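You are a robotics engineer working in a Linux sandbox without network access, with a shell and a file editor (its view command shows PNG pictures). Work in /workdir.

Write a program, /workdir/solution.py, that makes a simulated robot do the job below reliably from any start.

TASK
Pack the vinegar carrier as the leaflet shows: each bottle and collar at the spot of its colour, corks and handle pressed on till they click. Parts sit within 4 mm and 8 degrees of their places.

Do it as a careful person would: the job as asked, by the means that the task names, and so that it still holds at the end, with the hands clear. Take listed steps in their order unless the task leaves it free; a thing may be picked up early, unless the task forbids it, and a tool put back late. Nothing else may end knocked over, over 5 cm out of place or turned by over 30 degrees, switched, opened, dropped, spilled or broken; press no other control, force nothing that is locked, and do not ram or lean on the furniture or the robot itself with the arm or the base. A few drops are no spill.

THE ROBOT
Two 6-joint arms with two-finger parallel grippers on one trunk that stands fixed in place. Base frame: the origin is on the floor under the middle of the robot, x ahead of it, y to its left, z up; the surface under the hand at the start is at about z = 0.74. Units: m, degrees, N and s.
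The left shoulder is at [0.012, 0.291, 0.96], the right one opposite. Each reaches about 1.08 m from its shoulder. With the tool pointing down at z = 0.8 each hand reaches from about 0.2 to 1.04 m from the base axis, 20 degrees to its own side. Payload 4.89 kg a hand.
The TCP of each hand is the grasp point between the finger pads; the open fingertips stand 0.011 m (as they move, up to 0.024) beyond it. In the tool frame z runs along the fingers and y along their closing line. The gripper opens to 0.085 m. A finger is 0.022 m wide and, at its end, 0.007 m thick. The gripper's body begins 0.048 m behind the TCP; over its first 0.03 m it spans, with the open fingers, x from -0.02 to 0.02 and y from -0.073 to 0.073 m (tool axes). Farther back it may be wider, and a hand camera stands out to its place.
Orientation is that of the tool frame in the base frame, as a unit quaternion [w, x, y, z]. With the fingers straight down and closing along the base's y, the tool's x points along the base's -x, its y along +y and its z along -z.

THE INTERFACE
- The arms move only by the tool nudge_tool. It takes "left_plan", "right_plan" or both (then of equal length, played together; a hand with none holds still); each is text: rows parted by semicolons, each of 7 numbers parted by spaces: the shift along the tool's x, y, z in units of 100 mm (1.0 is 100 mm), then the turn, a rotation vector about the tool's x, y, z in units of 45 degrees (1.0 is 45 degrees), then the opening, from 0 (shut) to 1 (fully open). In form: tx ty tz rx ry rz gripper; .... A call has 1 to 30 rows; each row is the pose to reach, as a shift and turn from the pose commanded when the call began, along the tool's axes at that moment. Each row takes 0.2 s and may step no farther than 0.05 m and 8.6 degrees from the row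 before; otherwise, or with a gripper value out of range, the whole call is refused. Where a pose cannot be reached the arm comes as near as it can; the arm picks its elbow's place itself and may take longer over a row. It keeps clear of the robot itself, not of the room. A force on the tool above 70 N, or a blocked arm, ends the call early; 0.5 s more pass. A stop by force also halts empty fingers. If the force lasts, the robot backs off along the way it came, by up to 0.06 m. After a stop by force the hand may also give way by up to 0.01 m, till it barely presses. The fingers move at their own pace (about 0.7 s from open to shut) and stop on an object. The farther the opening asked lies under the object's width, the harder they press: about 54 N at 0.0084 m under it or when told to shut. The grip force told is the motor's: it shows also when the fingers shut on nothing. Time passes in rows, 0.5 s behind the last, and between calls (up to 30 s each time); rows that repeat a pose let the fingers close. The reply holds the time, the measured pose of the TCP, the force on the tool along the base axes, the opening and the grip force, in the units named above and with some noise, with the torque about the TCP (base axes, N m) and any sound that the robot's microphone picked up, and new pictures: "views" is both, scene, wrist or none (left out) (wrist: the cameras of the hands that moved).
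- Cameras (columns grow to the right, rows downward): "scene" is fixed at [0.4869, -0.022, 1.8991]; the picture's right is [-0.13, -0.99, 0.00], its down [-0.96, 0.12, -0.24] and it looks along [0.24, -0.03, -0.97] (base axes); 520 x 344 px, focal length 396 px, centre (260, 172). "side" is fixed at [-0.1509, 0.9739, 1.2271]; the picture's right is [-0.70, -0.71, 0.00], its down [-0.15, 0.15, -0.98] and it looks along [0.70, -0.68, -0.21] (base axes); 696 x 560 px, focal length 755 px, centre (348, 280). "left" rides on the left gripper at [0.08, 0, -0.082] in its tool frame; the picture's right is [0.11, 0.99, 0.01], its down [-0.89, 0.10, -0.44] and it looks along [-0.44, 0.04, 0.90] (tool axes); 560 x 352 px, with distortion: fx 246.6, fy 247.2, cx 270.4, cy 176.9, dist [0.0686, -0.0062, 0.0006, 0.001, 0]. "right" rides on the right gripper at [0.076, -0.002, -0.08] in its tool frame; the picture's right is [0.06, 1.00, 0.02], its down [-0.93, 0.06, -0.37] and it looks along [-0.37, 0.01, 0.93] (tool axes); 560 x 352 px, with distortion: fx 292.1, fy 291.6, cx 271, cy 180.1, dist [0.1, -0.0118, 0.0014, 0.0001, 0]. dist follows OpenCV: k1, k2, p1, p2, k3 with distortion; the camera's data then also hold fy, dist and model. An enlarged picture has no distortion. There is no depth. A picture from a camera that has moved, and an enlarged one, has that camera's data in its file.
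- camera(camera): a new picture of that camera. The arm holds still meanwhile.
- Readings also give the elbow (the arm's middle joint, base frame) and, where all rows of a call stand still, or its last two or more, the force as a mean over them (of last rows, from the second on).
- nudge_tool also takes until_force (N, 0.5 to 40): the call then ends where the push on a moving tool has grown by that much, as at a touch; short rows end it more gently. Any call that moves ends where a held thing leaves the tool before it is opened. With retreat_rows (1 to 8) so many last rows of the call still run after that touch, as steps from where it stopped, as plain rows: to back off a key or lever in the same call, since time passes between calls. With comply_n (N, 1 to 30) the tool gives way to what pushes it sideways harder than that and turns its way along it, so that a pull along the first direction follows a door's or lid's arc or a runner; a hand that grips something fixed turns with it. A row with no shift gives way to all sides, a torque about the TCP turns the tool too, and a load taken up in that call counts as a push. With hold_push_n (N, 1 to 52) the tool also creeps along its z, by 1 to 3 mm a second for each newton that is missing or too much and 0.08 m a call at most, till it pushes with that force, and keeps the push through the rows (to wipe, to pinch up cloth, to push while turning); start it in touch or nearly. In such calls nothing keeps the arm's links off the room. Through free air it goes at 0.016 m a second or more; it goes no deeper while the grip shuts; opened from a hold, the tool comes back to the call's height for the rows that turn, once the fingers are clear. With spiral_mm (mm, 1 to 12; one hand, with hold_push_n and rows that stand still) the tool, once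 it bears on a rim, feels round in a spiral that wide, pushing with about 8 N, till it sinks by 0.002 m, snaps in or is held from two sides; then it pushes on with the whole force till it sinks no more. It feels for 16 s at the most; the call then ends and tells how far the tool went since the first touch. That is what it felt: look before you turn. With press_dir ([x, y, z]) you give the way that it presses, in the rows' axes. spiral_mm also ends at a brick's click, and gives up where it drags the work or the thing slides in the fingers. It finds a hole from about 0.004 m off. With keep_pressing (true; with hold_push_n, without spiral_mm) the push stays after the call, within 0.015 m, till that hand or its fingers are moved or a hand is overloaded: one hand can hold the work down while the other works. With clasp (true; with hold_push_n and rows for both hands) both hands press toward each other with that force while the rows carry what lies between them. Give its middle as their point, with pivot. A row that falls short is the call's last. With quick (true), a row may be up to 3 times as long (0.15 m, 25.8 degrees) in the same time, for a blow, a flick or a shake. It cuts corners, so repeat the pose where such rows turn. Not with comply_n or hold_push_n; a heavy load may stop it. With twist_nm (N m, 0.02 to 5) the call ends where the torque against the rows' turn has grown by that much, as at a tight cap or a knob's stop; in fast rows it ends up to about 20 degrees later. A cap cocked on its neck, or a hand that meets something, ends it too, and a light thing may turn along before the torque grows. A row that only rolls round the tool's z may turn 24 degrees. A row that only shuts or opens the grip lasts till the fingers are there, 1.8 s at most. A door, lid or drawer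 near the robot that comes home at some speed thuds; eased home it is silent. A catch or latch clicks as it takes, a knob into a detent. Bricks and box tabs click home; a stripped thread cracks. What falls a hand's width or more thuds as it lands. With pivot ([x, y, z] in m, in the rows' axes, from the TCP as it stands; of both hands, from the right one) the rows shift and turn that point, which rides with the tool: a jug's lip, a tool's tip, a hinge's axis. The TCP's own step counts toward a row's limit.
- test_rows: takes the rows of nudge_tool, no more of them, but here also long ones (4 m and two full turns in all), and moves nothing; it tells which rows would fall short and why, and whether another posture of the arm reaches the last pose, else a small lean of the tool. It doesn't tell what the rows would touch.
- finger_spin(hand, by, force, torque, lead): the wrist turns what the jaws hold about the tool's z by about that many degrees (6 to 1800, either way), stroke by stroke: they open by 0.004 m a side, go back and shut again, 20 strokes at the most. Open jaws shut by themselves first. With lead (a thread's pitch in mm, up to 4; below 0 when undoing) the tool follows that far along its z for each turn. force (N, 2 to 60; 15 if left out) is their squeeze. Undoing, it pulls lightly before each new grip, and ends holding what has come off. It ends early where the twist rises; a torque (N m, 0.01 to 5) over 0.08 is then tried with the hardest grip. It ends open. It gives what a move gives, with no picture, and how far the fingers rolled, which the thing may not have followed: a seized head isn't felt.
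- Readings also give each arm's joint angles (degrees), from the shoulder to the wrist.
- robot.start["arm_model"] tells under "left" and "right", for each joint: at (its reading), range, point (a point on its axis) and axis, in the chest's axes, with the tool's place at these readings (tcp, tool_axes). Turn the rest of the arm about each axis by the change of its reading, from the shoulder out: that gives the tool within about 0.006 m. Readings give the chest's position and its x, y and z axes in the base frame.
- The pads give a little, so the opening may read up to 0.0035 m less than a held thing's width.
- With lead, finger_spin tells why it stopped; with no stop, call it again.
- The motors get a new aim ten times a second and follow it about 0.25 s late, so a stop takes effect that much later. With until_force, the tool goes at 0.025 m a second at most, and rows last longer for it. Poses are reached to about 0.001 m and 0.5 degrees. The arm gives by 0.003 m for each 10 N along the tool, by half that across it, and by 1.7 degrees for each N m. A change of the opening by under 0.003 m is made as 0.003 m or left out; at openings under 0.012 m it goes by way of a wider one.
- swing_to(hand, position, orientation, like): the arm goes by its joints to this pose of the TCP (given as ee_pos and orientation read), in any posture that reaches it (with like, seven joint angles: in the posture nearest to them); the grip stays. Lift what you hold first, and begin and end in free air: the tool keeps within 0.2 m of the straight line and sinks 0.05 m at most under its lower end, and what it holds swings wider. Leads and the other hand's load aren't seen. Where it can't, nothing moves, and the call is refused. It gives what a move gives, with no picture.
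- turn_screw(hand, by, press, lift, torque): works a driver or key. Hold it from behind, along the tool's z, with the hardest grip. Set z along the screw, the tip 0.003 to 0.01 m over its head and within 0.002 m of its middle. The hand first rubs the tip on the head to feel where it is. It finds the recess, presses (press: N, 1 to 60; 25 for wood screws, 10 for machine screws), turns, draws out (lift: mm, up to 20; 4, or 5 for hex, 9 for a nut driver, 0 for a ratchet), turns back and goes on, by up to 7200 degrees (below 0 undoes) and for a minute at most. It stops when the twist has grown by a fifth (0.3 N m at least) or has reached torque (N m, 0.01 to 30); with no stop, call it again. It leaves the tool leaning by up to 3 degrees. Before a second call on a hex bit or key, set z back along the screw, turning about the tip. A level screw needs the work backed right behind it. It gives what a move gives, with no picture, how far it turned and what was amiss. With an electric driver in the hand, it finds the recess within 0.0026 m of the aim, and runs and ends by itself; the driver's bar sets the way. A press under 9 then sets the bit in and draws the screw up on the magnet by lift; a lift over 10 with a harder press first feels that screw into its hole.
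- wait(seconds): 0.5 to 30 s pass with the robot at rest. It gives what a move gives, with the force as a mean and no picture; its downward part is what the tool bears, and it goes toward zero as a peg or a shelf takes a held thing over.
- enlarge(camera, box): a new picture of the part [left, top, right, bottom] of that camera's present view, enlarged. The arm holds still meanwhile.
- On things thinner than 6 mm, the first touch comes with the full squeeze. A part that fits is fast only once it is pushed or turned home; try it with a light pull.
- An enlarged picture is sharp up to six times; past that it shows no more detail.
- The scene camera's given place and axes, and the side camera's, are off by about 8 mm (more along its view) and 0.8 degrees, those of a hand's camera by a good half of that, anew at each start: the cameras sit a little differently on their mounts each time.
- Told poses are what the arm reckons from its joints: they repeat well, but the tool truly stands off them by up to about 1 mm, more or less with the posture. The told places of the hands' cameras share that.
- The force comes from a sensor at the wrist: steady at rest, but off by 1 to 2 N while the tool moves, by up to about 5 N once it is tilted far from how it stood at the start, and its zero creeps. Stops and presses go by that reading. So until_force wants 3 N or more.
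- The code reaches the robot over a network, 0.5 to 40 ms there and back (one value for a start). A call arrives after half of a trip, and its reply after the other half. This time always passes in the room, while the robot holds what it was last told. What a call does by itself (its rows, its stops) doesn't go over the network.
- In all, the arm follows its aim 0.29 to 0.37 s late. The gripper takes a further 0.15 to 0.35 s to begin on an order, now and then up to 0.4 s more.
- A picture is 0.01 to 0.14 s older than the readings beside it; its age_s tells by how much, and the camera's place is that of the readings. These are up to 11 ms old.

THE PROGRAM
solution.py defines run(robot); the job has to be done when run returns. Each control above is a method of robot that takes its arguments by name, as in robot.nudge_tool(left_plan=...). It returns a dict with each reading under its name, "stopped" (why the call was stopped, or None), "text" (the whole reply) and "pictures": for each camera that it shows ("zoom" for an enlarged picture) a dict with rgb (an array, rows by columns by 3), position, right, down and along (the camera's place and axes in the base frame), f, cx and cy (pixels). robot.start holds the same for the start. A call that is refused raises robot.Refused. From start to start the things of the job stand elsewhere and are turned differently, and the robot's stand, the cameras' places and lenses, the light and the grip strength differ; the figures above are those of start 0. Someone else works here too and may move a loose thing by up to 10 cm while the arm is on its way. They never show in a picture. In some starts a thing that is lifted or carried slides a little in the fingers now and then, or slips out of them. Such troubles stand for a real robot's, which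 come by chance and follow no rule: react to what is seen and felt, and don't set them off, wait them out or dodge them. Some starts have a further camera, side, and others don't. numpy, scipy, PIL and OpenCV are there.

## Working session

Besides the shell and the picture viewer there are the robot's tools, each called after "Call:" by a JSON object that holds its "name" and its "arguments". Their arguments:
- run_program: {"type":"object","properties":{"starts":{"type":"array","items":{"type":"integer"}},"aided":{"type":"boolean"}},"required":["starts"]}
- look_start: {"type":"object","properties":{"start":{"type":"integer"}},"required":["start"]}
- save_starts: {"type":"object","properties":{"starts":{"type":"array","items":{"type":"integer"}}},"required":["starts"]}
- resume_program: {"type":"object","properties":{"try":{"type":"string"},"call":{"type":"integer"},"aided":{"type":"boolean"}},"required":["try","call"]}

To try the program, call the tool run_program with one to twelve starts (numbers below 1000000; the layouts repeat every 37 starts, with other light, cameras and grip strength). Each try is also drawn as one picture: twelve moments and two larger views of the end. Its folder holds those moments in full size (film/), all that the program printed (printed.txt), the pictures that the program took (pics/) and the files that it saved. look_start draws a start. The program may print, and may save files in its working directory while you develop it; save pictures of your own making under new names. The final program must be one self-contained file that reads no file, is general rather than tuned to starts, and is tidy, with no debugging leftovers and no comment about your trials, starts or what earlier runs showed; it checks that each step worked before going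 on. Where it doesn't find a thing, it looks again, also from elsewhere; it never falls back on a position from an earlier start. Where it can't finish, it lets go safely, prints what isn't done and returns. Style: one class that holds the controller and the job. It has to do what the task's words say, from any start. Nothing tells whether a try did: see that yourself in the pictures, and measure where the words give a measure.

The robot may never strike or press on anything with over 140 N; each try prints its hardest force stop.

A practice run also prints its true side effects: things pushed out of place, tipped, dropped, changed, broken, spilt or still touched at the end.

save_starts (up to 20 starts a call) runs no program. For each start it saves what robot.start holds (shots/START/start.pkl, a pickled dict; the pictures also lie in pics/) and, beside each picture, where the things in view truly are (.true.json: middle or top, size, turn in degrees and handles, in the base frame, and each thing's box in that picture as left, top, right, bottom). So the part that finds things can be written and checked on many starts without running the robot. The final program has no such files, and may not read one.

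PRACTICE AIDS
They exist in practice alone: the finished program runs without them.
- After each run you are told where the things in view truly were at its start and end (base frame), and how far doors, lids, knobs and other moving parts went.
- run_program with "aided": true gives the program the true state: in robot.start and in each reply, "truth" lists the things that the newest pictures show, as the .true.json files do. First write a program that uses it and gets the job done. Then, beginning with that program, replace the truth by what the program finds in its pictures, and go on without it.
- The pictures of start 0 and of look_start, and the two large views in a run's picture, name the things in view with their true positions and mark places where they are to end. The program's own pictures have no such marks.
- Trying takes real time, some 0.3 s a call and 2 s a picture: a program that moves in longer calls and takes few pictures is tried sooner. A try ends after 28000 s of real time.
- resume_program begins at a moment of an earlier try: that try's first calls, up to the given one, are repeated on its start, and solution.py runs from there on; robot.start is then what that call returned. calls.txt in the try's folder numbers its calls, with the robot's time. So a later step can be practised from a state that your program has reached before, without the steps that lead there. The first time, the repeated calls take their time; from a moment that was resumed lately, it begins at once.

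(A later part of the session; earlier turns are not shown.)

```bash
cd /workdir && sed -n 1,500p src/e_job.py
```

```text
# ---------------------------------------------------------------- the job

GRIP_ROOM = 0.016   # how much wider than a thing the fingers open
SAFE_GAP = 0.004    # how far the hand keeps from other things
MARGIN = 0.04       # how far the table is taken to reach beyond the middle of a thing on it
# How each kind goes in: the height over its place at which it meets a rim, the step
# of the search there, the force that ends the way down, and how far short of home that may be.
FITS = {"bottle": (WALL - FLOOR, 2.2 * MM, 5, 5 * MM), "collar": (BOTTLE_HEIGHT - COLLAR_SEAT, 1.1 * MM, 4, 15 * MM),
        "cork": (CORK_STEM, 1.3 * MM, 10, 6 * MM), "handle": (PEG_TOP - POST_TOP, 1.6 * MM, 10, 6 * MM)}


class Packer:
    """Drives the robot and does the job. A step that fails raises RuntimeError and is tried again."""

    def __init__(self, robot):
        self.robot, self.now = robot, robot.start
        self.troubles = (RuntimeError, robot.Refused)
        self.table = 0.74
        self.scene = self.make_camera("scene")
        self.hands = [self.make_hand("left", 1), self.make_hand("right", -1)]
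        self.carrier, self.handle = make_thing("carrier"), make_thing("handle")
        self.bottles, self.collars = ([make_thing(kind, colour) for colour in COLOURS]
                                      for kind in ("bottle", "collar"))
        self.corks = [make_thing("cork") for _ in COLOURS]
        for bottle, collar, cork in zip(self.bottles, self.collars, self.corks):
            bottle.base, collar.base, cork.base = self.carrier, bottle, bottle
        self.handle.base = self.carrier
        self.parts = [*self.bottles, *self.collars, *self.corks, self.handle]
        self.kit = [self.carrier, *self.bottles, self.handle, make_thing("rack"), *self.collars, *self.corks]
        self.things = [make_thing("leaflet"), *self.kit]
        self.front = self.order = None
        self.on_table = [hand.aim[:3, 3] + (MARGIN, 0, 0) for hand in self.hands]
        self.in_work = self.carrier

    def make_camera(self, name):
        return SimpleNamespace(name=name, lens=make_view(self.robot.start["pictures"][name]),
                               mount=np.eye(4), bias=np.zeros(3), calibrated=False)

    def make_hand(self, name, side):
        """`aim` is the commanded pose. Of a held thing, `grip` is its pose in the tool's frame and
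        `seeming` how that last looked; `door` is the way out for a bottle between the posts."""
        hand = self.make_camera(name)
        hand.side, hand.foot = side, np.array([0.06, 0.42 * side, 0.96])
        hand.aim, hand.opening = told_pose(self.now, name), FULL_OPENING
        hand.rig = inverse(hand.aim) @ hand.lens.pose
        hand.rest = tool_pose((0.32, 0.04 + 0.46 * side, 1.12), 0)
        hand.held = hand.width = hand.grip = hand.seeming = hand.door = None
        return hand

    # ------------------------------------------------------------ moving

    def tool(self, hand):
        return shifted(told_pose(self.now, hand.name), hand.bias)

    def reading(self, hand, name):
        return self.now[f"{hand.name}_{name}"]

    def play(self, hand, poses, **options):
        """One call of rows; tells whether it was stopped. The commanded pose is reckoned
        along and drawn toward the readings."""
        steps = [inverse(hand.aim) @ pose for pose in poses]
        rows = [[*(step[:3, 3] * 10), *(turn_of(step) / 45), hand.opening / FULL_OPENING] for step in steps]
        plan = "; ".join(" ".join(f"{value:.5f}" for value in row) for row in rows)
        self.now = self.robot.nudge_tool(**{f"{hand.name}_plan": plan}, **options)
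        self.in_work.clicked |= any(sound in str(self.now.get("heard")) for sound in ("snap", "click"))
        aim, told, push = poses[-1], self.tool(hand), self.reading(hand, "wrist_force")[2]
        if push > 10:
            told = shifted(told, (0, 0, -GIVE * push))
        if self.now["stopped"] or "hold_push_n" in options:
            aim = at_height(aim, told[2, 3])
        shift, turn = told[:3, 3] - aim[:3, 3], turn_of(told @ inverse(aim))
        gain = 1 if length(shift) > 0.005 or length(turn) > 2 else 0.25
        hand.aim = shifted(turned_in_place(aim, gain * turn), gain * shift)
        return bool(self.now["stopped"])

    def move(self, hand, *goals, pace=0.04, **options):
        """Moves straight through the goals; tells whether it was stopped on the way."""
        poses = []
        for goal in goals:
            poses += rows_to(hand, poses[-1] if poses else hand.aim, goal, pace)
        while poses:
            far_round = any(length(turn_of(inverse(hand.aim) @ pose)) > 170 for pose in poses[20:30])
            count = 20 if far_round else 30
            if self.play(hand, poses[:count], **options):
                return True
            poses = poses[count:]
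        return False

    def go(self, hand, *goals, **options):
        """Moves through what should be free air."""
        if self.move(hand, *goals, **options) or length(self.reading(hand, "wrist_force")) > 30:
            raise RuntimeError(self.now["stopped"] or "the hand has met something")

    def descend(self, hand, tool, thing):
        """Goes down toward a thing's level; close to tall things, slowly and ready to stop."""
        if clearance(hand, tool, 0.05, self.obstacles(thing, above=0.04)) > 0.025:
            self.go(hand, tool)
        else:
            self.go(hand, tool, pace=0.01, until_force=8)

    def lower(self, hand, z, force, pace=0.004):
        """Goes down to a height or to a touch; tells how far over that height it ends."""
        self.move(hand, at_height(hand.aim, z), pace=pace, until_force=force)
        return self.tool(hand)[2, 3] - z

    def rise(self, hand, height=TRAVEL):
        if hand.aim[2, 3] < self.table + height - 0.01:
            self.go(hand, at_height(hand.aim, self.table + height))

    def park(self, hand):
        if apart(hand.aim, hand.rest) > 0.02:
            self.rise(hand)
            self.go(hand, hand.rest)

    def hover(self, hand, tool, height=TRAVEL):
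        """Brings the hand over a pose, clear of everything, with the other one out of the way."""
        for other in self.hands:
            if other is not hand:
                self.park(other)
        self.rise(hand, height)
        self.go(hand, at_height(tool, self.table + height))

    def set_fingers(self, hand, opening):
        hand.opening = float(np.clip(opening, 0, FULL_OPENING))
        self.play(hand, [hand.aim] * 3)

    # ------------------------------------------------------------ what stands where

    def bodies(self, thing=None):
        """The bodies of all things whose places are known, but for this one."""
        return bodies_of(other for other in self.things
                         if other is not thing and (self.carrier if other.seated else other).known)

    def obstacles(self, thing=None, above=-1.0, missing=True):
        """Points on all things but this one. Missing things may count where they were last seen."""
        others = [other for other in self.things
                  if other is not thing and other.pose is not None and (missing or other.known)]
        points = np.vstack([apply(other.pose, other.model.points * other.scale) for other in others] + [[(9, 9, 9)]])
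        return points[points[:, 2] > self.table + above]

    def room(self, points, thing=None, above=-1.0):
        """Level distance from each point to the nearest thing but this one."""
        return cKDTree(self.obstacles(thing, above)[:, :2]).query(points[..., :2])[0]

    def over_table(self, points):
        """The table is known to lie between the things on it and the places where it was felt."""
        known = np.array(self.on_table + [thing.pose[:3, 3] for thing in self.things if thing.known])
        sides = ConvexHull(known[:, :2]).equations
        return (points[..., :2] @ sides[:, :2].T + sides[:, 2]).max(-1) < MARGIN

    def put(self, thing, pose):
        """Notes a thing's pose; what sits on it goes along."""
        for part in self.parts:
            if part.seated and part.base is thing:
                self.put(part, pose @ inverse(thing.pose) @ part.pose)
        thing.pose, thing.known = pose, True

    def place_of(self, part):
        """The pose in which a part is to end, with the carrier's axes."""
        if part.kind == "bottle":
            seat = ((self.order.index(part.colour) - 1) * CELL_PITCH, 0, FLOOR)
        else:
            seat = (0, 0, {"collar": COLLAR_SEAT, "cork": BOTTLE_HEIGHT - CORK_STEM, "handle": POST_TOP}[part.kind])
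        return pose_of(apply(part.base.pose, np.array(seat) * part.scale), (0, 0, heading_of(self.carrier.pose)))

    # ------------------------------------------------------------ looking

    def look(self, camera, points=None):
        """A view from the camera, enlarged around the points if there are any."""
        pose, blinds = shifted(camera.lens.pose, camera.bias), []
        if camera is not self.scene:
            pose = self.tool(camera) @ camera.rig @ camera.mount
            blinds = placed(finger_bodies(self.reading(camera, "opening")), self.tool(camera))
            if camera.held:
                camera.held.pose = self.tool(camera) @ camera.grip
        if points is None:
            picture = self.robot.camera(camera=camera.name)["pictures"][camera.name]
        else:
            size = camera.lens.size
            pixels = project(camera.lens, points, pose).clip(0, size)
            half = size / 2 * np.clip(((np.ptp(pixels, axis=0) + 16) / size).max(), 0.2, 0.98)
            middle = ((pixels.min(0) + pixels.max(0)) / 2).clip(half, size - half)
            box = [int(round(value)) for value in (*(middle - half), *(middle + half))]
            picture = self.robot.enlarge(camera=camera.name, box=box)["pictures"]["zoom"]
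        return make_view(picture, camera.mount, camera.bias, blinds)

    def look_at(self, camera, thing, pose, doubt):
        """An enlarged view of the thing; of a packed bottle, only its neck."""
        corners = thing.model.corners
        if thing.kind == "bottle" and thing.done:
            corners = corners[corners[:, 2] > 0.1]
        corners = apply(pose, corners * thing.scale)
        return self.look(camera, np.vstack([corners + offset for offset in disc(doubt, doubt)]))

    def measure(self, camera, thing, doubt, guess=None):
        """Finds the thing within `doubt` of where it is thought to be; tells whether it is there.
        If the doubt is great, so is that about which side it lies on."""
        guess = thing.pose if guess is None else guess
        unsized = thing.pose is None or not any(hand.calibrated for hand in self.hands)
        scales = np.arange(0.92, 1.09, 0.02) if unsized and thing.kind in LANDMARKS else [thing.scale]
        models = ways_to_lie(thing) if doubt > 0.01 else [thing.model]
        view, bodies = self.look_at(camera, thing, guess, doubt), self.bodies(thing)
        result = identify(view, models, scales, guess, doubt, bodies, rough=not camera.calibrated)
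        pose, least = result.pose, 0.5
        if camera is self.scene:
            pose, least = as_told(view, result), 0.42
        elif camera.calibrated:
            least = 0.38 if apart(pose, guess) < 0.002 and thing is not self.handle else 0.55
            if thing.kind in LOOKALIKES and pose[2, 3] < self.table + 0.01 and result.support < 0.75:
                least = max(least, identify(view, [LOOKALIKES[thing.kind]], scales, pose, 0.012, bodies).support)
            if thing is self.carrier and thing.known and apart(pose, guess) < 0.0035:
                pose = shifted(pose, 0.6 * (guess - pose)[:3, 3])
        if result.support < least or result.weakest < 0.7 * least or result.share < 0.2:
            return False
        thing.model, thing.labelled = result.model, thing.labelled and apart(pose, guess) < 0.005
        self.put(thing, pose)
        for other in self.kit if thing is self.carrier else [thing]:
            other.scale = result.scale
        return True

    def spot(self, camera, view=None):
        """Looks all over one picture for the things whose places aren't known.
        The carrier has to be found first, or pieces of it would pass for parts."""
        view = view or self.look(camera)
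        for thing in self.things:
            if thing.known or thing.seated or (self.carrier.pose is None and thing.kind not in LANDMARKS):
                continue
            for guess in sightings(view, thing, self.table, self.bodies())[:3]:
                if guess.merit > 0.3 and self.confirm(camera, thing, guess):
                    break
        green, yellow = self.bottles[1:]
        if all(bottle.known and not bottle.tried for bottle in (green, yellow)) and green.warmth > yellow.warmth:
            green.pose, green.warmth, yellow.pose, yellow.warmth = yellow.pose, yellow.warmth, green.pose, green.warmth
            green.labelled = yellow.labelled = False

    def confirm(self, camera, thing, guess):
        pose = guess.pose
        if thing is self.carrier and self.order and abs(wrapped(heading_of(pose) - heading_of(thing.pose))) > 90:
            pose = turned_in_place(pose, (0, 0, 180))
        thing.model, thing.warmth, thing.labelled = guess.model, guess.warmth, False
        return self.measure(camera, thing, max(0.015, thing.model.radius / 10), pose)

    def review(self, hand):
        """Checks in one picture that the things under the hand stand where they are thought to."""
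        view = self.look(hand)
        for thing in self.things:
            if not thing.known or thing.seated or thing is hand.held or apart(thing.pose, hand.aim) > 0.25:
                continue
            bodies = self.bodies(thing)
            if visible_edges(view, thing.model, thing.pose, thing.scale, bodies).share < 0.6:
                continue
            _, pose = search(view, thing.model, swung(thing.model, thing.pose, 2), thing.scale,
                             disc(0.016, 0.002), 0.002, bodies)[0]
            result = fit([view], thing.model, pose, thing.scale, (5, 5, 0, 0, 0, 0, 0), bodies)
            if result.weakest < 0.45 or apart(result.pose, thing.pose) > 0.003:
                thing.known = self.measure(hand, thing, 0.025)
        if any(thing.pose is not None and not thing.known for thing in self.things):
            self.spot(hand, view)

    def survey(self):
        """Looks for the missing things from the scene camera, with the hands out of its sight."""
        for hand in self.hands:
            self.park(hand)
        self.spot(self.scene)

    def find(self, thing):
        """Looks for a missing thing: from the scene camera, then from the hands all over the table.
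        Tells whether its place is known."""
        if thing.known:
            return True
        self.survey()
        if thing.kind in LOOKALIKES and (not thing.known or thing.misses % 3 == 2):
            for other in self.collars + self.corks:     # from afar, one may have been taken for another
                other.known = other.seated
        near = next((other.pose[:3, 3] for other in (thing, self.carrier) if other.pose is not None), (0.7, 0, 0))
        places = sorted(grid((0.55, 0.8), (-0.35, -0.1, 0.15, 0.4)), key=lambda place: length((place - near)[:2]))
        for place, turn in [(near, 0), (near, 120), (near, -120)] + [(place, 0) for place in places]:
            if not thing.known:
                hand = self.nearest_hand(place)
                self.hover(hand, lookout(hand, place, bearing(place - hand.foot) + turn), TRAVEL + 0.05)
                self.spot(hand)
        return thing.known

    def need(self, *things):
        for thing in things:
            if not self.find(thing):
                thing.misses += 1
                raise RuntimeError(f"the {thing.name} is not to be seen")

    def nearest_hand(self, place):
        return min(self.hands, key=lambda hand: length((place - hand.foot)[:2]))

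    def hand_over(self, pose):
        return min(self.hands, key=lambda hand: apart(hand.aim, pose))

    def stations(self, hand, thing):
        """Poses from which the hand's camera shows the thing from several sides, the best first."""
        def sight(tool):
            view, tool = copy(hand.lens), within_reach(hand, at_height(tool, self.table + TRAVEL))
            view.pose, view.blinds = tool @ hand.rig, placed(finger_bodies(hand.opening), tool)
            return min(0.8, visible_edges(view, thing.model, thing.pose, thing.scale, self.bodies(thing)).share)

        place = thing.pose[:3, 3]
        headings = bearing(place - hand.foot) + np.array([0, 72, 144, -72, -144])
        return sorted((lookout(hand, place - 0.06 * toward(heading), heading) for heading in headings),
                      key=sight, reverse=True)

    def examine(self, thing, label=False):
        """Measures a loose thing from over it and checks what stands around it.
        With `label`, goes round a bottle until its label shows."""
        self.need(thing)
        hand = self.nearest_hand(thing.pose[:3, 3])
        hand.opening = width_of(thing) + GRIP_ROOM
        for tool in self.stations(hand, thing):
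            self.hover(hand, tool)
            thing.known = self.measure(hand, thing, 0.025)
            self.review(hand)
            if thing.known and (not label or thing.model.tipped or thing.labelled or self.read_label(hand, thing)):
                break
        if not thing.known:
            thing.misses += 1
            raise RuntimeError(f"the {thing.name} is not where it was")

    def read_label(self, hand, bottle, expected=None):
        way = label_bearing(self.look_at(hand, bottle, bottle.pose, 0.003), bottle, self.bodies(bottle), expected)
        if way is not None:
            bottle.pose, bottle.labelled = pose_of(bottle.pose[:3, 3], (0, 0, way)), True
        return way is not None

    # ------------------------------------------------------------ getting ready

    def feel_table(self, hand):
        """Touches the table where the whole arm has room, until a height has come out twice."""
        places = grid(np.arange(0.49, 0.8, 0.03), np.arange(-0.33, 0.34, 0.03))
        tools = [tool_pose(place + (0, 0, self.table + tip_reach(0)), 0) for place in places]
        tall = self.obstacles(above=0.04)
        gaps = [clearance(hand, tool, 0, tall) if reaches(hand, tool) else -1 for tool in tools]
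        costs = length(places - (0, 0.1 * hand.side, 0)) - 30 * np.minimum(self.room(places), gaps).clip(max=0.05)
        heights = [self.table for other in self.hands if other.calibrated]
        hand.opening = 0.0
        for _ in range(5):
            place, tool = places[costs.argmin()], tools[costs.argmin()]
            costs += (0.15 - length(places - place)).clip(min=0)
            self.hover(hand, tool)
            self.descend(hand, shifted(tool, (0, 0, 0.04)), None)
            self.lower(hand, tool[2, 3] - 0.024, 4, pace=0.0025)
            stop, height = self.now["stopped"], self.tool(hand)[2, 3] - tip_reach(0)
            self.rise(hand)
            if stop and "blocked" not in stop:
                self.on_table.append(place + (MARGIN, 0, 0))
                if any(abs(height - other) < 0.002 for other in heights):
                    return height
                heights.append(height)
        raise RuntimeError("the table was not felt")

    def calibrate(self, hand):
        """Measures the table's height, the camera's mount, the kit's size and the carrier's pose."""
        first = not any(other.calibrated for other in self.hands)
        rise = np.array([0, 0, self.feel_table(hand) - self.table])
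        if first:
            self.shift_scene(rise)
        else:
            hand.bias, hand.aim = hand.bias - rise, shifted(hand.aim, -rise)
        hand.opening = FULL_OPENING
        carrier, views = self.carrier, []
        self.hover(hand, lookout(hand, carrier.pose[:3, 3], bearing(carrier.pose[:3, 3] - hand.foot)))
        seen = carrier.pose
        if not self.measure(hand, carrier, 0.04):
            carrier.known = False
            raise RuntimeError("the carrier is not where it was seen")
        yaw, stations = heading_of(carrier.pose), []
        for turn, ahead, aside, height in ((90, -0.08, 0, 0), (-90, -0.08, 0, 0), (0, 0.02, 0.06, 0.06),
                                           (180, 0.02, 0.06, 0.02)):
            place = carrier.pose[:3, 3] + ahead * toward(yaw + turn) + aside * toward(yaw + turn + 90)
            stations.append((lookout(hand, place, yaw + turn), TRAVEL + height))
        for tool, height in sorted(stations, key=lambda station: arm_for(hand, station[0]).twist):
            self.hover(hand, tool, height)
            views.append(self.look_at(hand, carrier, carrier.pose, 0.015))
        result = fit(views, carrier.model, carrier.pose, carrier.scale, (10, 10, 0, 0, 0, 3, 3 if first else 0.05),
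                     self.bodies(carrier), (12, 10, 8, 6, 4, 3, 2, 1.5, 1.2, 1, 0.8), loose_mount=True)
        if result.support < 0.6:
            raise RuntimeError("the views of the carrier do not agree")
        if first:
            self.shift_scene(result.pose[:3, 3] - seen[:3, 3])
        hand.mount, hand.calibrated, carrier.pose = hand.mount @ result.mount, True, result.pose
        for thing in self.kit:
            thing.scale = result.scale
        self.read_spots(views)

    def shift_scene(self, shift):
        """Corrects the scene camera, and all that it has seen, by what a hand has measured."""
        self.table += shift[2]
        self.scene.bias = self.scene.bias + shift
        for thing in self.things:
            if thing.pose is not None:
                thing.pose = shifted(thing.pose, shift)

    def read_spots(self, views):
        for view in views:
            votes = spot_votes(view, self.carrier, self.bodies(self.carrier))
            ranked = sorted(votes, key=votes.get, reverse=True)
            if ranked and votes[ranked[0]] > max(0.5, votes[ranked[1]] + 0.15):
                self.front, self.order = ranked[0]

    def seek_spots(self):
        """Looks at the carrier's walls from further places until the spots are read."""
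        middle, yaw = self.carrier.pose[:3, 3], heading_of(self.carrier.pose)
        for turn in (90, -90, 55, -55, 125, -125):
            if self.order:
                return
            place = middle - 0.14 * toward(yaw + turn)
            hand = self.nearest_hand(place)
            self.hover(hand, lookout(hand, place, yaw + turn))
            if self.measure(hand, self.carrier, 0.01):
                self.read_spots([self.look_at(hand, self.carrier, self.carrier.pose, 0.005)])
        if not self.order:
            raise RuntimeError("the coloured spots could not be read")

    def prepare(self):
        """Finds all things, measures the cameras, and gets the carrier within reach of both hands."""
        carrier = self.carrier
        self.need(carrier)
        first = self.nearest_hand(carrier.pose[:3, 3])
        if not first.calibrated:
            self.survey()
            self.calibrate(first)
        self.examine(carrier)
        self.need(*self.parts)
        self.on_table += [part.pose[:3, 3] for part in self.parts]
        near = self.shared(apply(carrier.pose, grid((-CELL_PITCH, CELL_PITCH), (0,)))).all()
        if not near and carrier.moves < 3 and next(self.free_places(carrier, carrier.model), None) is not None:
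            self.bring_near(carrier)
            self.examine(carrier)
        for hand in self.hands:
            if not hand.calibrated:
                self.calibrate(hand)
        self.seek_spots()

    # ------------------------------------------------------------ planning

    def grasps(self, hand, thing, lean, deliver):
        """Poses of the TCP that grip the thing where it is. On a thing that has tipped over,
        the hand leans so that it can stand it up. To fetch a far thing it may lean sideways too."""
        yaw, width = heading_of(thing.pose), width_of(thing)
        if thing.kind == "carrier":
            options = [(end * POST_AT, yaw + turn) for end in (-1, 1) for turn in (-90, 90)]
        elif thing.kind == "handle":
            along = POST_AT - hand.rig[0, 3] + 0.008    # one hole is then under the camera
            options = [(-along, yaw), (along, yaw + 180)] * (lean <= 20 or not deliver)
            options += [] if deliver else product((-0.07, 0.07), (yaw, yaw + 180))
        else:
            options = [(0, yaw + turn) for turn in range(0, 360, 5 if thing.model.round else 180)]
        for along, heading in options:
            pinch = apply(own_pose(thing), np.array([along, 0, thing.model.pad]) * thing.scale)
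            ways = [heading + 180] + [heading] * (lean > 0)
            if thing.model.tipped and thing.kind != "collar" and not thing.model.round:
                ways = [yaw + 180]
            if (thing.kind == "handle" or thing.model.tipped) and not deliver and 0 < lean <= 20:
                ways.append(bearing(pinch - hand.foot))
            for way in ways:
                tool = leaned(tool_pose(pinch, heading), way, lean) @ pose_of((0, 0, PAD - tip_reach(width)))
                yield shifted(tool, (0, 0, max(0, self.table + 3 * MM - lowest_tip(tool, width))))

    def delivery(self, hand, part, grip):
        """The pose of the TCP that puts the part in its place, with the fingers across the carrier
        and a label toward the spots; or None."""
        place, tools = self.place_of(part), []
        for turn in (0, 180):
            spin = turn - (heading_of(inverse(grip)) if part.model.round else 0)
            if part.labelled and abs(wrapped(spin - 90 * self.front)) > 3:
                continue
            tool = place @ pose_of(turn=(0, 0, spin)) @ inverse(grip)
            posts = self.obstacles(part, above=0.197 * part.scale)
            if reaches(hand, tool) and (lean_of(tool) < 4 or clearance(hand, tool, 0.045, posts) > SAFE_GAP):
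                tools.append(tool)
        return min(tools, key=lambda tool: abs(arm_for(hand, tool).twist), default=None)

    def effort(self, hand, tool, width, obstacles, least=SAFE_GAP):
        """How awkward it is to have the open hand in this pose; infinite if it can't be there."""
        gap = clearance(hand, tool, width + GRIP_ROOM, obstacles) if reaches(hand, tool) else 0
        if gap < least or (tool @ hand.rig)[2, 3] < self.table + 0.035:
            return np.inf
        return abs(arm_for(hand, tool).twist) / 150 + apart(tool, hand.aim) + 0.02 / min(gap, 0.025)

    def choose_grasp(self, thing, deliver, least=SAFE_GAP):
        """The hand and pose that grip the thing with most room and least lean; or None.
        Grips that were tried before come last."""
        obstacles, best = self.obstacles(thing, missing=False), (np.inf, None)
        leans = (48, 40, 53, 25, 10, 0, -15, 20, -30) if thing.model.tipped else (0, 5, 10, 15, 20, 26, 33, 40)
        for rank, lean in enumerate(leans):
            for hand in self.hands:
                for tool in self.grasps(hand, thing, lean, deliver) if hand.calibrated and best[0] > rank else ():
                    cost = rank + 20 * abs(tool[2, 1]) + self.effort(hand, tool, width_of(thing), obstacles, least)
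                    cost += 5 * (thing.model.tipped and lean < 40)
                    cost += sum(length(turn_of(inverse(tool) @ tried)) < 20 for tried in thing.tried)
                    if cost < best[0] and not (deliver and self.delivery(hand, thing, grip_for(tool, thing)) is None):
                        best = (cost, (hand, tool))
        return best[1]
```

```bash
cd /workdir && cat src/d_arms.py
```

```text
# ---------------------------------------------------------------- the arms

FULL_OPENING = 0.085
UPPER_ARM, FOREARM, WRIST_ASIDE, WRIST_AHEAD, HAND_LENGTH = 0.425, 0.392, 0.134, 0.1, 0.242
TRAVEL = 0.30       # height of the TCP over the table at which the hand clears everything
PAD = 0.011         # from a pad's middle to its sides and to the fingertip
PINCH = np.array([0, 0, 0.013])     # the middle of the pads, in the tool's frame
GIVE = 0.0003       # how far the arm yields to a newton along the tool
EASY_REACH = 0.85   # from an arm's foot, with the hand upright at that height


def tool_pose(place, heading):
    """The hand pointing down, with its camera looking toward the heading."""
    return pose_of(place, (0, 0, heading)) @ pose_of(turn=(0, 180, 0))


def lean_of(tool):
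    return 180 - tilt_of(tool)


def leaned(tool, way, angle):
    return turned_in_place(tool, angle * toward(way - 90))


def tip_reach(opening):
    """How far the fingertips stand beyond the TCP."""
    return np.interp(opening, (0.026, 0.047, 0.066, 0.085), (0.024, 0.0215, 0.0175, 0.011))


def lowest_tip(tool, width):
    """The height of the lowest corner of the fingertips, as they close on a width."""
    corners = grid((-PAD, PAD), (-width / 2 - 0.008, width / 2 + 0.008)) + (0, 0, tip_reach(width))
    return apply(tool, corners)[:, 2].min()


def grip_for(tool, thing):
    """The pose of a thing's own axes in the tool's frame, once the pads have squared and centred it."""
    grip = inverse(tool) @ thing.pose
    if thing.model.tipped:
        top = -tool[:3, 2] if thing.kind == "collar" or thing.model.round else thing.pose[:3, 0]
        yaw = heading_of(tool) + 180 * (toward(heading_of(tool)) @ top < 0)
        grip = inverse(tool) @ pose_of(thing.pose[:3, 3], (0, 0, yaw)) @ frame_of(thing.model, thing.scale)
    if thing.kind == "handle":
        grip = turned_about(grip, PINCH, wrapped(90 - bearing(grip[:3, 1]), 180) * np.array([0, 0, 1]))
    return grip if thing.kind == "carrier" else shifted(grip, (0, -grip[1, 3], 0))


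def told_pose(reply, name):
    pose = pose_of(reply[f"{name}_ee_pos"])
    pose[:3, :3] = Rotation.from_quat(np.roll(reply[f"{name}_orientation"], -1)).as_matrix()
    return pose


def arm_for(hand, tool):
    """The arm's posture for a pose of the TCP: where its joints are, and if it gets there."""
    wrist = apply(tool, (0, 0, -HAND_LENGTH))
    out = wrist - hand.foot
    swing = bearing(out) + hand.side * np.degrees(np.arcsin(min(1, WRIST_ASIDE / length(out[:2]))))
    across = toward(swing + 90)
    ahead = unit(np.cross(tool[:3, 2], across))
    knuckle = wrist - WRIST_AHEAD * ahead
    end = knuckle + hand.side * WRIST_ASIDE * across
    stretch, line = length(end - hand.foot), unit(end - hand.foot)
    along = min(UPPER_ARM, (stretch ** 2 + UPPER_ARM ** 2 - FOREARM ** 2) / (2 * stretch))
    elbow = hand.foot + along * line + np.sqrt(UPPER_ARM ** 2 - along ** 2) * np.cross(line, across)
    twist = bearing((-ahead @ tool[:3, 0], -ahead @ tool[:3, 1]))
    return SimpleNamespace(joints=(wrist, knuckle, end, elbow), swing=swing, twist=twist,
                           spare=UPPER_ARM + FOREARM - 0.008 - stretch)


def reaches(hand, tool):
    """Whether the arm gets to the pose, and to a little over it."""
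    arms = [arm_for(hand, shifted(tool, (0, 0, lift))) for lift in (0, 0.07)]
    return all(0 < arm.spare < 0.6 and abs(arm.twist) < 165 for arm in arms)


def lookout(hand, place, heading):
    """A pose for looking that the arm can take, as near as may be to the one asked for."""
    out = (place - hand.foot) * (1, 1, 0)
    tool = tool_pose(hand.foot + unit(out) * min(length(out), EASY_REACH + 0.05), heading)
    twist = arm_for(hand, tool).twist
    return turned_in_place(tool, (0, 0, np.clip(twist, -155, 155) - twist))


def within_reach(hand, tool):
    """The pose, leaned outward as little as it takes for the arm to get there."""
    way = bearing(tool[:3, 3] - hand.foot)
    for _ in range(25):
        if arm_for(hand, tool).spare > 0:
            break
        tool = leaned(tool, way, 1.5)
    return tool


def between(start, end, pace, spin=0.0):
    """Poses from one to the other, in steps that a row may take; `spin` tells which way round."""
    shift = end[:3, 3] - start[:3, 3]
    rest = turn_of(end @ inverse(turned_in_place(start, (0, 0, spin))))
    count = max(1, int(np.ceil(max(length(shift) / pace, (abs(spin) + length(rest)) / 8) - 0.02)))
    return [shifted(turned_in_place(turned_in_place(start, (0, 0, part * spin)), part * rest), part * shift)
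            for part in np.arange(1, count + 1) / count]


def rows_to(hand, start, end, pace):
    """A straight way for the TCP on which the wrist stays within its range."""
    before, after = arm_for(hand, start), arm_for(hand, end)
    rows = [start]
    for pose in between(start, end, pace, after.swing + after.twist - before.swing - before.twist):
        rows += between(rows[-1], within_reach(hand, pose), 0.048)
    return rows[1:]


def finger_bodies(opening):
    """The fingertips, the links behind them and the palm, in the tool's frame."""
    half, tip = opening / 2 / MM, tip_reach(opening) / MM
    finger = [(half + 0.5, tip), (half + 8, tip), (half + 14, tip - 38), (half + 0.5, tip - 38)]
    links = [(half + 2, tip - 35), (half + 26, tip - 38), (half + 34, tip - 48), (54 + 0.4 * half, -80), (8, -80)]
    bodies = [solid([(x, side * y, z) for x in (-depth, depth) for y, z in section])
              for depth, section in ((11.5, finger), (19, links)) for side in (-1, 1)]
    return bodies + [block((-18, 18), (-25, 25), (-100, -46))]


def arm_spheres(hand, tool, opening):
    """Centres and radii of spheres that cover the fingers, hand, camera, wrist and forearm."""
    half, tip = opening / 2 / MM, tip_reach(opening) / MM
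    spheres = [(*(hand.rig[:3, 3] / MM + (6, 0, -13)), 22), (55, 0, -110, 15)]
    spheres += [(0, 0, z, 41) for z in (-90, -120, -150, -180, -210)]
    for side in (-1, 1):
        spheres += [(x, side * (half + 4), tip - up, 5) for x in (-7, 7) for up in (5, 20)]
        spheres += [(x, side * (half + 7), tip - 45, 10) for x in (-10, 10)]
        spheres += [(0, side * (half + 21), tip - 50, 14), (0, side * (40 + 0.4 * half), -68, 19)]
        spheres += [(-41, side * 10, z, 16) for z in (-92, -110)]
    spheres = np.array(spheres) * MM
    joints = arm_for(hand, tool).joints
    links = np.vstack([np.linspace(a, b, count) for a, b, count in zip(joints, joints[1:], (3, 4, 9))])
    return np.vstack([apply(tool, spheres[:, :3]), links]), np.r_[spheres[:, 3], np.full(len(links), 0.05)]


def clearance(hand, tool, opening, obstacles):
    """The least gap between the arm and the obstacle points, on the way down to this pose too."""
    centres, radii = arm_spheres(hand, tool, opening)
    dx, dy, dz = (centres[:, None, k] - obstacles[:, k] for k in range(3))
    return float((np.sqrt((dx * dx + dy * dy + dz.clip(min=0) ** 2).min(1, initial=1)) - radii).min())
```

```bash
cd /workdir && sed -n 500,984p src/e_job.py
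```

```text
        return best[1]

    def shared(self, points):
        """Whether both hands reach the points with ease."""
        return np.all([length((points - hand.foot)[..., :2]) < EASY_REACH for hand in self.hands], axis=0)

    def free_places(self, thing, model):
        """Poses on the table where the thing has room and both hands reach it, the nearest first."""
        rim = grid(*(np.linspace(-half, half, int(half / 0.012) + 2) * thing.scale for half in model.half[:2]))
        work = grid((-CELL_PITCH, CELL_PITCH) if thing is self.carrier else (0,), (0,))
        offsets, options = disc(0.6, 0.015), []
        for turn in (0,) if model.round else range(0, 360, 30) if model.tipped else (0, -12, 12, -24, 24, -50, 50, 90):
            pose = pose_of((*thing.pose[:2, 3], self.table), (0, 0, heading_of(thing.pose) + turn))
            shifts = offsets[self.shared(apply(pose, work) + offsets[:, None] + (0.015, 0, 0)).all(1)]
            shifts = shifts[self.over_table(apply(pose, rim) + shifts[:, None]).all(1)]
            points = apply(pose, rim) + shifts[:, None]
            gaps = np.minimum(self.room(points, thing), self.room(points, thing, above=0.04) - 0.012).min(1)
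            costs = length(shifts) + (0 if model.tipped else turn / 90) ** 2 + 100 * (0.07 - gaps).clip(min=0) ** 2
            options += [(cost, pose, shift) for cost, gap, shift in zip(costs, gaps, shifts) if gap > 0.012]
        for _, pose, shift in sorted(options, key=lambda option: option[0]):
            place = shifted(pose, shift)
            swept = [apply(step, rim) for step in between(thing.pose, place, 0.015)] if thing is self.carrier else []
            if not swept or self.room(np.vstack(swept), thing, above=0.04).min() > 0.01:
                yield place

    def choose_rest(self, hand):
        """How and where to set the held thing down: upright if the grip allows it, else where the next
        grip can stand it up. A small thing may be let go at a slant, which keeps the hand higher.
        Tells its model, its pose, and the pose of its own axes."""
        thing = hand.held
        obstacles, slants = self.obstacles(thing), (0, 10) if thing.kind in LOOKALIKES else (0,)
        for next_lean, model, slant in product((48, 0), ways_to_lie(thing), slants):
            frame = frame_of(model, thing.scale)
            righting = unit(np.cross((frame @ inverse(hand.grip))[:3, 2], (0, 0, -1)))
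            frame = turned_about(frame, model.middle * thing.scale, slant * righting)
            if lean_of(frame @ inverse(hand.grip)) > 52:
                continue
            for place in islice(self.free_places(thing, model), 0, 1500, 7):
                poses = [turned_in_place(place, (0, 0, turn)) for turn in range(0, 360, 30 if model.round else 360)]
                efforts = [self.effort(hand, pose @ frame @ inverse(hand.grip), hand.width, obstacles)
                           for pose in poses]
                resting = copy(thing)
                resting.model, resting.pose = model, poses[np.argmin(efforts)]
                next_efforts = (self.effort(other, tool, width_of(resting), obstacles) for other in self.hands
                                for tool in self.grasps(other, resting, next_lean * model.tipped, deliver=False))
                if min(efforts) < np.inf and any(effort < np.inf for effort in next_efforts):
                    return model, resting.pose, own_pose(resting)
        raise RuntimeError(f"there is no free place for the {thing.name}")

    def bottle_way(self, hand, end):
        """A corner by way of which the held bottle gets to a place around all tall things,
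        the way's cost, and the least gap on it."""
        bottle = hand.held
        start, end = (hand.aim @ hand.grip)[:3, 3] * (1, 1, 0), end * (1, 1, 0)
        corners = (start + end) / 2 + disc(0.32, 0.02)
        ways = np.concatenate([np.linspace(start, corners, 25), np.linspace(corners, end, 25)])
        steps = length(np.diff(ways, axis=0))
        gaps = self.room(ways[1:], bottle, above=0.04) - BOTTLE_RADIUS * bottle.scale
        out = length((ways[1:] - hand.foot)[..., :2])
        limit = max(EASY_REACH, out[0].max())
        strain = 300 * ((out - limit).clip(min=0) + (0.35 - out).clip(min=0))
        costs = (steps * (1 + 30 * np.exp(-gaps / 0.007) + strain)).sum(0)
        best = costs.argmin()
        return corners[best], costs[best], gaps[:, best].min()

    # ------------------------------------------------------------ taking and carrying

    def take(self, thing, hand, tool):
        """Brings the open fingers around the thing, with a last look from just over it, and grips it."""
        seen = thing.pose
        clear = seen[2, 3] + 2 * thing.model.half[2] * thing.scale - lowest_tip(tool, width_of(thing))
        thing.tried.append(tool)
        hand.opening = width_of(thing) + GRIP_ROOM
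        self.hover(hand, tool)
        self.descend(hand, shifted(tool, (0, 0, clear + 0.025)), thing)
        if not self.measure(hand, thing, 0.008) or apart(seen, thing.pose) > 0.006:
            raise RuntimeError(f"the {thing.name} has moved")
        tool = thing.pose @ inverse(seen) @ tool
        self.go(hand, shifted(tool, (0, 0, clear + 0.006)), pace=0.015)
        if self.lower(hand, tool[2, 3], 6) > 0.002:
            raise RuntimeError(f"the fingers do not get around the {thing.name}")
        self.grip(hand, thing)

    def grip(self, hand, thing):
        """Shuts the fingers on the thing and measures how it sits in them.
        A collar cracks easily, so the fingers close a little further each time until they feel it."""
        hand.width = width_of(thing)
        if thing.kind == "collar":
            for squeeze in np.arange(0, 3.7, 0.3) * MM:
                self.set_fingers(hand, hand.width + 0.0045)
                self.set_fingers(hand, hand.width - squeeze)
                if self.feels(hand):
                    break
        else:
            self.set_fingers(hand, 0)
        if not self.feels(hand) or self.reading(hand, "opening") > hand.width + 0.005:
            self.set_fingers(hand, hand.width + GRIP_ROOM)
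            raise RuntimeError(f"the fingers missed the {thing.name}")
        tool = self.tool(hand)
        hand.held, hand.grip, thing.model = thing, grip_for(tool, thing), thing.upright
        view = self.look_at(hand, thing, tool @ hand.grip, 0.012)
        result = fit([view], thing.model, tool @ hand.grip, thing.scale, (1, 1, 0, 0, 0, 0, 1), self.bodies(thing))
        if result.support > 0.45:
            hand.grip = inverse(tool) @ result.pose
        hand.seeming = self.fit_held(hand, view, hand.grip)

    def feels(self, hand):
        return self.reading(hand, "opening") > hand.width - 0.006 and self.reading(hand, "grip_force") > 0.7

    def holds(self, hand):
        """Whether the thing is still in the fingers. The light grip on a collar isn't always felt."""
        if self.feels(hand) or hand.held.kind != "collar":
            return self.feels(hand)
        view = self.look_at(hand, hand.held, self.tool(hand) @ hand.grip, 0.012)
        return self.find_held(hand, view).support > 0.6

    def fit_held(self, hand, view, grip):
        thing, tool = hand.held, self.tool(hand)
        result = fit([view], thing.model, tool @ grip, thing.scale, (2, 0.3, 0.3, 0.3, 3, 0, 0),
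                     self.bodies(thing), axes=tool[:3, :3])
        result.grip = inverse(tool) @ result.pose
        return result

    def find_held(self, hand, view):
        """Fits the held thing as it sat last, and if that suits badly, as it may have slid."""
        thing, before = hand.held, hand.seeming
        result = self.fit_held(hand, view, before.grip)
        enough = max(before.support - 0.15, 0.75 * (thing is self.handle))
        if result.support > enough and result.weakest > before.weakest - 0.25:
            return result
        pitches = (np.arange(-8, 9) if thing is self.handle else np.arange(-1, 2)) * 0.3 / thing.model.radius
        guesses = [shifted(turned_about(before.grip, PINCH, (0, pitch, 0)), (x, 0, z))
                   for pitch in pitches for x in (-0.005, 0, 0.005) for z in (-0.005, 0, 0.006, 0.013)]
        other = best_of([self.fit_held(hand, view, guess) for guess in guesses])
        return other if other.support > result.support + 0.08 else result

    def check_grip(self, hand):
        """Looks whether the held thing has slid in the fingers, and notes how it sits now.
        Tells whether that could be seen."""
        thing, before = hand.held, hand.seeming
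        if not self.holds(hand):
            raise RuntimeError(f"the {thing.name} has left the fingers")
        result = self.find_held(hand, self.look_at(hand, thing, self.tool(hand) @ hand.grip, 0.012))
        if result.support < 0.35:
            return False
        if length(apply(result.grip - before.grip, thing.model.corners)).max() > 0.001 + thing.model.radius / 70:
            hand.grip, hand.seeming = result.grip @ inverse(before.grip) @ hand.grip, result
        return True

    def carry(self, hand, tool):
        """Carries the held thing to over a pose of the TCP, keeping it low where the way is free."""
        thing, start = hand.held, hand.aim
        points = apply(hand.grip, thing.model.points * thing.scale)
        hang = max(pose[2, 3] - apply(pose, points)[:, 2].min() for pose in (start, tool))
        way, free = [start, tool], tilt_of(tool @ inverse(start)) < 30
        height = max(start[2, 3], self.table + hang + 0.05)
        if not free:
            way = [start]
        elif thing.kind == "bottle":
            corner, _, gap = self.bottle_way(hand, (tool @ hand.grip)[:3, 3])
            free = gap > 0.002
            way = [start, shifted(start, corner - (start @ hand.grip)[:3, 3]), tool] if free else [start]
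        elif thing is not self.carrier:
            way, tall = [start], self.obstacles(thing, above=0.04)
            for pose in rows_to(hand, at_height(start, height), at_height(tool, height), 0.025):
                free = min(clearance(hand, pose, 0.05, tall), self.room(apply(pose, points), thing, 0.04).min()) > 0.05
                if not free:
                    break
                way.append(pose)
        self.go(hand, *[at_height(pose, height) for pose in way], pace=0.025)
        if not free:
            self.hover(hand, tool, max(TRAVEL, PEG_TOP * thing.scale + hang + 0.02))

    def release(self, hand):
        hand.held.pose = self.tool(hand) @ hand.grip
        hand.held = hand.door = None
        self.set_fingers(hand, hand.width + GRIP_ROOM)

    def set_down(self, hand):
        """Sets the held thing down on a free place that both hands reach."""
        thing = hand.held
        thing.pose = self.tool(hand) @ hand.grip
        model, place, own = self.choose_rest(hand)
        self.carry(hand, own @ inverse(hand.grip))
        if thing is not self.carrier:
            self.check_grip(hand)
        tool = own @ inverse(hand.grip)
        self.descend(hand, shifted(tool, (0, 0, 0.04)), thing)
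        if self.lower(hand, tool[2, 3] - 0.005, 8 if thing is self.carrier else 4) > 0.019:
            self.go(hand, shifted(tool, (0, 0, 0.05)))
            raise RuntimeError(f"something lies under the {thing.name}")
        self.release(hand)
        thing.model, thing.pose = model, place
        self.rise(hand)

    def bring_near(self, thing):
        """Stands the thing on a better place; if it is hemmed in, first a part that lies next to it."""
        thing.moves += 1
        beside = [part for part in self.parts if part is not thing and part.known and not part.seated
                  and gap_to(apply(thing.pose, (0, 0, 0.015)), bodies_of([part])) < 0.05]
        for chosen, least in [(other, SAFE_GAP) for other in (thing, *beside)] + [(thing, MM)]:
            choice = self.choose_grasp(chosen, False, least)
            if choice:
                self.take(chosen, *choice)
                self.set_down(choice[0])
                return
        raise RuntimeError(f"no grip reaches the {thing.name}")

    def fetch(self, part):
        """Takes the part in a grip that gets it to its place; tells the hand. Where there is
        no such grip, the part is first stood on a better place."""
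        for _ in range(4):
            label = part.kind == "bottle" and part.moves < 5
            self.examine(part, label)
            self.need(self.carrier)
            part.labelled &= label
            choice = not part.model.tipped and part.labelled == label and self.choose_grasp(part, deliver=True)
            if choice:
                self.take(part, *choice)
                return choice[0]
            self.bring_near(part)
        raise RuntimeError(f"no grip gets the {part.name} to its place")

    # ------------------------------------------------------------ packing

    def line_up(self, hand, offset):
        """The pose of the TCP that holds the part off its place by an offset in the carrier's axes."""
        tool = self.delivery(hand, hand.held, hand.grip)
        if tool is None:
            raise RuntimeError(f"this grip does not get the {hand.held.name} to its place")
        return shifted(tool, self.carrier.pose[:3, :3] @ offset)

    def take_aim(self, hand):
        """Measures anew the held part and what it goes onto."""
        part = hand.held
        if not self.check_grip(hand):
            raise RuntimeError(f"the {part.name} sits askew in the fingers")
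        if not self.measure(hand, part.base, 0.008) and not self.measure(hand, self.carrier, 0.02):
            self.carrier.known = False
            self.spot(hand)
            self.spot(self.scene)
            raise RuntimeError("the carrier is not where it was")

    def bring_bottle(self, hand, bottle):
        """Brings the bottle over its cell by way of a long wall, between the posts."""
        inward = -0.004 * (self.order.index(bottle.colour) - 1)
        over = (WALL - FLOOR) * bottle.scale + 0.014
        door = min((np.array([inward, side * 0.075 * bottle.scale, over]) for side in (-1, 1)),
                   key=lambda offset: self.bottle_way(hand, apply(self.place_of(bottle), offset))[1])
        self.carry(hand, self.line_up(hand, door))
        door[2] = max(over, hand.aim[2, 3] - self.line_up(hand, (0, 0, 0))[2, 3])
        self.go(hand, self.line_up(hand, door))
        self.take_aim(hand)
        hand.door = self.line_up(hand, door + (0, 0, 0.03))
        self.go(hand, *[self.line_up(hand, offset) for offset in (door, door * (1, 0, 1), (inward, 0, over))],
                pace=0.015)

    def bring_to_neck(self, hand, part):
        """Brings a collar or a cork over its bottle's mouth."""
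        self.carry(hand, self.line_up(hand, (0, 0, 0)))
        self.take_aim(hand)
        self.go(hand, self.line_up(hand, (0, 0, FITS[part.kind][0] * part.scale + 0.035)))
        self.take_aim(hand)

    def bring_handle(self, hand, handle):
        """Brings the handle over the pegs, after a look at them from beside it."""
        over = self.line_up(hand, (0, 0, 0))
        stations = [over @ pose_of((0.03, side * 0.1 * handle.scale, 0)) for side in (-1, 1)]
        self.carry(hand, min(stations, key=lambda tool: length((tool[:3, 3] - hand.foot)[:2])))
        self.rise(hand)
        self.take_aim(hand)
        self.go(hand, at_height(self.line_up(hand, (0, 0, 0)), hand.aim[2, 3]), pace=0.02)

    def insert(self, hand, part):
        """Feels for the spot at which the held part goes past the rim under it, and lowers it home."""
        rim, step, force, slack = FITS[part.kind]
        rim *= part.scale
        for offset in disc(2 * step, step):
            over = self.line_up(hand, offset + (0, 0, rim + 0.004))
            if hand.aim[2, 3] < over[2, 3]:
                self.go(hand, at_height(hand.aim, over[2, 3] + 0.003))
            self.go(hand, over, pace=0.015)
            passed = self.lower(hand, over[2, 3] - 0.011, 4, pace=0.0012) < 0.002
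            if not passed or part.kind == "collar":
                self.check_grip(hand)
            held = inverse(self.place_of(part)) @ self.tool(hand) @ hand.grip
            if passed and held[2, 3] < rim - 0.003 and tilt_of(held) < 10:
                home = self.tool(hand)[2, 3] - held[2, 3]
                if self.lower(hand, home - 0.003, force, pace=0.003) < slack + 0.003:
                    return
                break
        raise RuntimeError(f"the {part.name} does not go to its place")

    def in_place(self, part):
        """Looks, from several sides if need be, whether the part is at its place."""
        last, place = part.pose, self.place_of(part)
        hand = self.hand_over(place)
        part.pose, part.model, part.labelled = place, part.upright, False
        for tool in [hand.aim] * (apart(hand.aim, place) < 0.05) + self.stations(hand, part)[:3]:
            self.hover(hand, tool)
            if self.measure(hand, part, 0.005, place) and apart(part.pose, place) < 0.006:
                return True
        part.pose, part.known = last, False
        return False

    def label_twist(self, bottle):
        """Measures a packed bottle from the front; tells how far its label is turned aside.
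        Unless that is little, it is read from several places."""
        hand, foot, twists = self.hand_over(bottle.pose), bottle.pose[:3, 3], []
        front, to_post = heading_of(self.carrier.pose) + 90 * self.front, foot - self.carrier.pose[:3, 3]
        for way in sorted(front + np.array([-45, -25, 25, 45]), key=lambda way: toward(way) @ to_post):
            self.hover(hand, lookout(hand, foot + 0.06 * toward(way), way + 180))
            self.measure(hand, self.carrier, 0.005)
            if self.measure(hand, bottle, 0.005) and self.read_label(hand, bottle, front):
                twists.append(wrapped(heading_of(bottle.pose) - front))
                if abs(twists[0]) < 2.5:
                    break
        return np.median(twists or [0.0])

    def set_right(self, bottle):
        """While a packed bottle stands off the middle of its cell or is turned, lifts it and sets it right."""
        for _ in range(4):
            twist = np.clip(self.label_twist(bottle), -20, 20)
            bottle.pose = pose_of(bottle.pose[:3, 3], (0, 0, heading_of(self.carrier.pose) + 90 * self.front + twist))
            bottle.labelled = True
            askew = abs(twist) > 3.5 or apart(bottle.pose, self.place_of(bottle)) > 0.0028
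            choice = askew and self.choose_grasp(bottle, deliver=True, least=MM)
            if not choice:
                return
            hand = choice[0]
            self.take(bottle, *choice)
            self.go(hand, shifted(hand.aim, (0, 0, 0.004)))
            self.go(hand, self.line_up(hand, (0, 0, 0.004)))
            self.lower(hand, hand.aim[2, 3] - 0.008, 5, pace=0.002)
            self.release(hand)

    def seat(self, part):
        """Gets the part into its place."""
        self.need(self.carrier)
        if apart(part.pose, self.place_of(part)) > 0.02 or not self.in_place(part):
            part.clicked = False
            hand = self.fetch(part)
            {"bottle": self.bring_bottle, "handle": self.bring_handle}.get(part.kind, self.bring_to_neck)(hand, part)
            self.insert(hand, part)
            self.release(hand)
            if not self.in_place(part):
                if self.find(part):
                    raise RuntimeError(f"the {part.name} has not stayed in its place")
                part.pose, part.model, part.known = self.place_of(part), part.upright, True
        if part.kind == "bottle":
            self.set_right(part)
        part.seated = True
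        within = inverse(self.carrier.pose) @ part.pose
        self.carrier.model.cargo = self.carrier.model.cargo + placed(part.model.solids,
                                                                     pose_of(within[:3, 3] / part.scale))

    def press(self, part):
        """Presses a cork or the handle with the shut fingertips until it clicks."""
        grip = inverse(tool_pose((0, 0, 2 * part.model.half[2] * part.scale + tip_reach(0)), 0))
        hands = [hand for hand in self.hands if self.delivery(hand, part, grip) is not None]
        if not hands:
            raise RuntimeError(f"the {part.name} is out of reach")
        hand = min(hands, key=lambda hand: apart(hand.aim, part.pose))
        hand.opening = 0.0
        self.hover(hand, self.delivery(hand, part, grip))
        for along in (0,) if part.kind == "cork" else (0, -0.075, 0.075):
            over = self.delivery(hand, part, grip) @ pose_of((along * part.scale, 0, -0.012))
            self.go(hand, over)
            if not 0.003 < self.lower(hand, over[2, 3] - 0.02, 5) < 0.016:
                self.carrier.known = False
                raise RuntimeError(f"the {part.name} was not felt in its place")
            self.play(hand, [hand.aim] * 8, hold_push_n=52)
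            if not part.clicked:
                self.move(hand, shifted(hand.aim, (0, 0, -10 * GIVE)), pace=0.001)
            self.go(hand, over)
            if part.clicked:
                return
        part.balked = True
        raise RuntimeError(f"the {part.name} did not click")

    def try_handle(self, handle):
        """Pulls lightly at a handle that hasn't clicked. If it is loose, it is taken off and
        turned over, for its faces look alike but only one of them catches."""
        yaw, pinch = heading_of(handle.pose), apply(handle.pose, (0, 0, 0.019))
        choices = [(hand, leaned(tool_pose(pinch - 0.028 * toward(way), way), way, -45) @ pose_of(-PINCH))
                   for hand in self.hands for way in (yaw, yaw + 180)]
        efforts = [self.effort(*choice, width_of(handle), self.obstacles(handle)) for choice in choices]
        if min(efforts) == np.inf:
            return
        hand, tool = choices[np.argmin(efforts)]
        self.take(handle, hand, tool)
        handle.balked = False
        if self.move(hand, shifted(hand.aim, (0, 0, 0.02)), pace=0.001, until_force=6):
            self.go(hand, at_height(hand.aim, tool[2, 3]), pace=0.003)
            self.release(hand)
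            handle.clicked = True
        else:
            handle.seated = False
            self.carrier.model.cargo.pop()
            self.turn_over(hand, handle)

    def turn_over(self, giver, handle):
        """Holds the handle upright for the other hand, which takes it from the other side and lays it down."""
        taker, way = next(hand for hand in self.hands if hand is not giver), -90 * giver.side
        back = pose_of((0, 0, -0.07))
        self.hover(giver, leaned(tool_pose((0.55, 0, 0), way), way, 45), TRAVEL + 0.12)
        self.check_grip(giver)
        handle.pose = self.tool(giver) @ giver.grip @ pose_of(2 * handle.model.middle * handle.scale, (180, 0, 0))
        tool = shifted(handle.pose @ inverse(giver.grip), (0, 0, 0.056))
        taker.opening = giver.width + GRIP_ROOM
        self.go(taker, tool @ back)
        self.go(taker, tool, pace=0.01, until_force=6)
        self.grip(taker, handle)
        self.release(giver)
        self.go(giver, giver.aim @ back, pace=0.015)
        self.set_down(taker)

    def pack(self, part):
        self.in_work = part
        if part.seated:
            self.examine(self.carrier)
        if part.balked and part is self.handle:
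            self.try_handle(part)
        if not part.seated:
            self.seat(part)
        if part.kind in ("cork", "handle") and not part.clicked:
            self.press(part)

    def recover(self):
        """After a failed step: notes a load that is lost, and sets down one that is still held."""
        for hand in self.hands:
            if hand.held:
                self.set_fingers(hand, hand.opening)
                if self.holds(hand):
                    if hand.door is not None:
                        self.go(hand, at_height(hand.aim, hand.door[2, 3]), hand.door, pace=0.015)
                        hand.door = None
                    self.set_down(hand)
                else:
                    hand.held.known = False
                    self.release(hand)

    def persist(self, step, *arguments):
        """Tries a step several times; tells whether it has worked."""
        for _ in range(6):
            try:
                self.recover()
                step(*arguments)
                return True
            except self.troubles as trouble:
                print(f"Setback: {trouble}")
        return False

    def pack_all(self, parts):
        """Packs the parts of one step of the leaflet; one that gives trouble gets a second turn."""
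        for part in parts * 2:
            part.done = part.done or self.persist(self.pack, part)
        return all(part.done for part in parts)

    def let_go(self):
        """Sets down what is held, at worst on what lies under it, and draws the hands back."""
        with suppress(*self.troubles):
            self.recover()
        for hand in self.hands:
            with suppress(*self.troubles):
                if hand.held:
                    self.lower(hand, self.table, 5)
                    self.release(hand)
                self.park(hand)

    def run(self):
        try:
            if self.persist(self.prepare):
                bottles = sorted(self.bottles, key=lambda bottle: apart(bottle.pose, self.carrier.pose))
                for parts in (bottles, self.collars, self.corks, [self.handle]):
                    if not self.pack_all(parts):
                        break
        finally:
            self.let_go()
            left = [part.name for part in self.parts if not part.done]
            print(f"Not done: {', '.join(left)}." if left else "The carrier is packed.")


def run(robot):
    Packer(robot).run()
```

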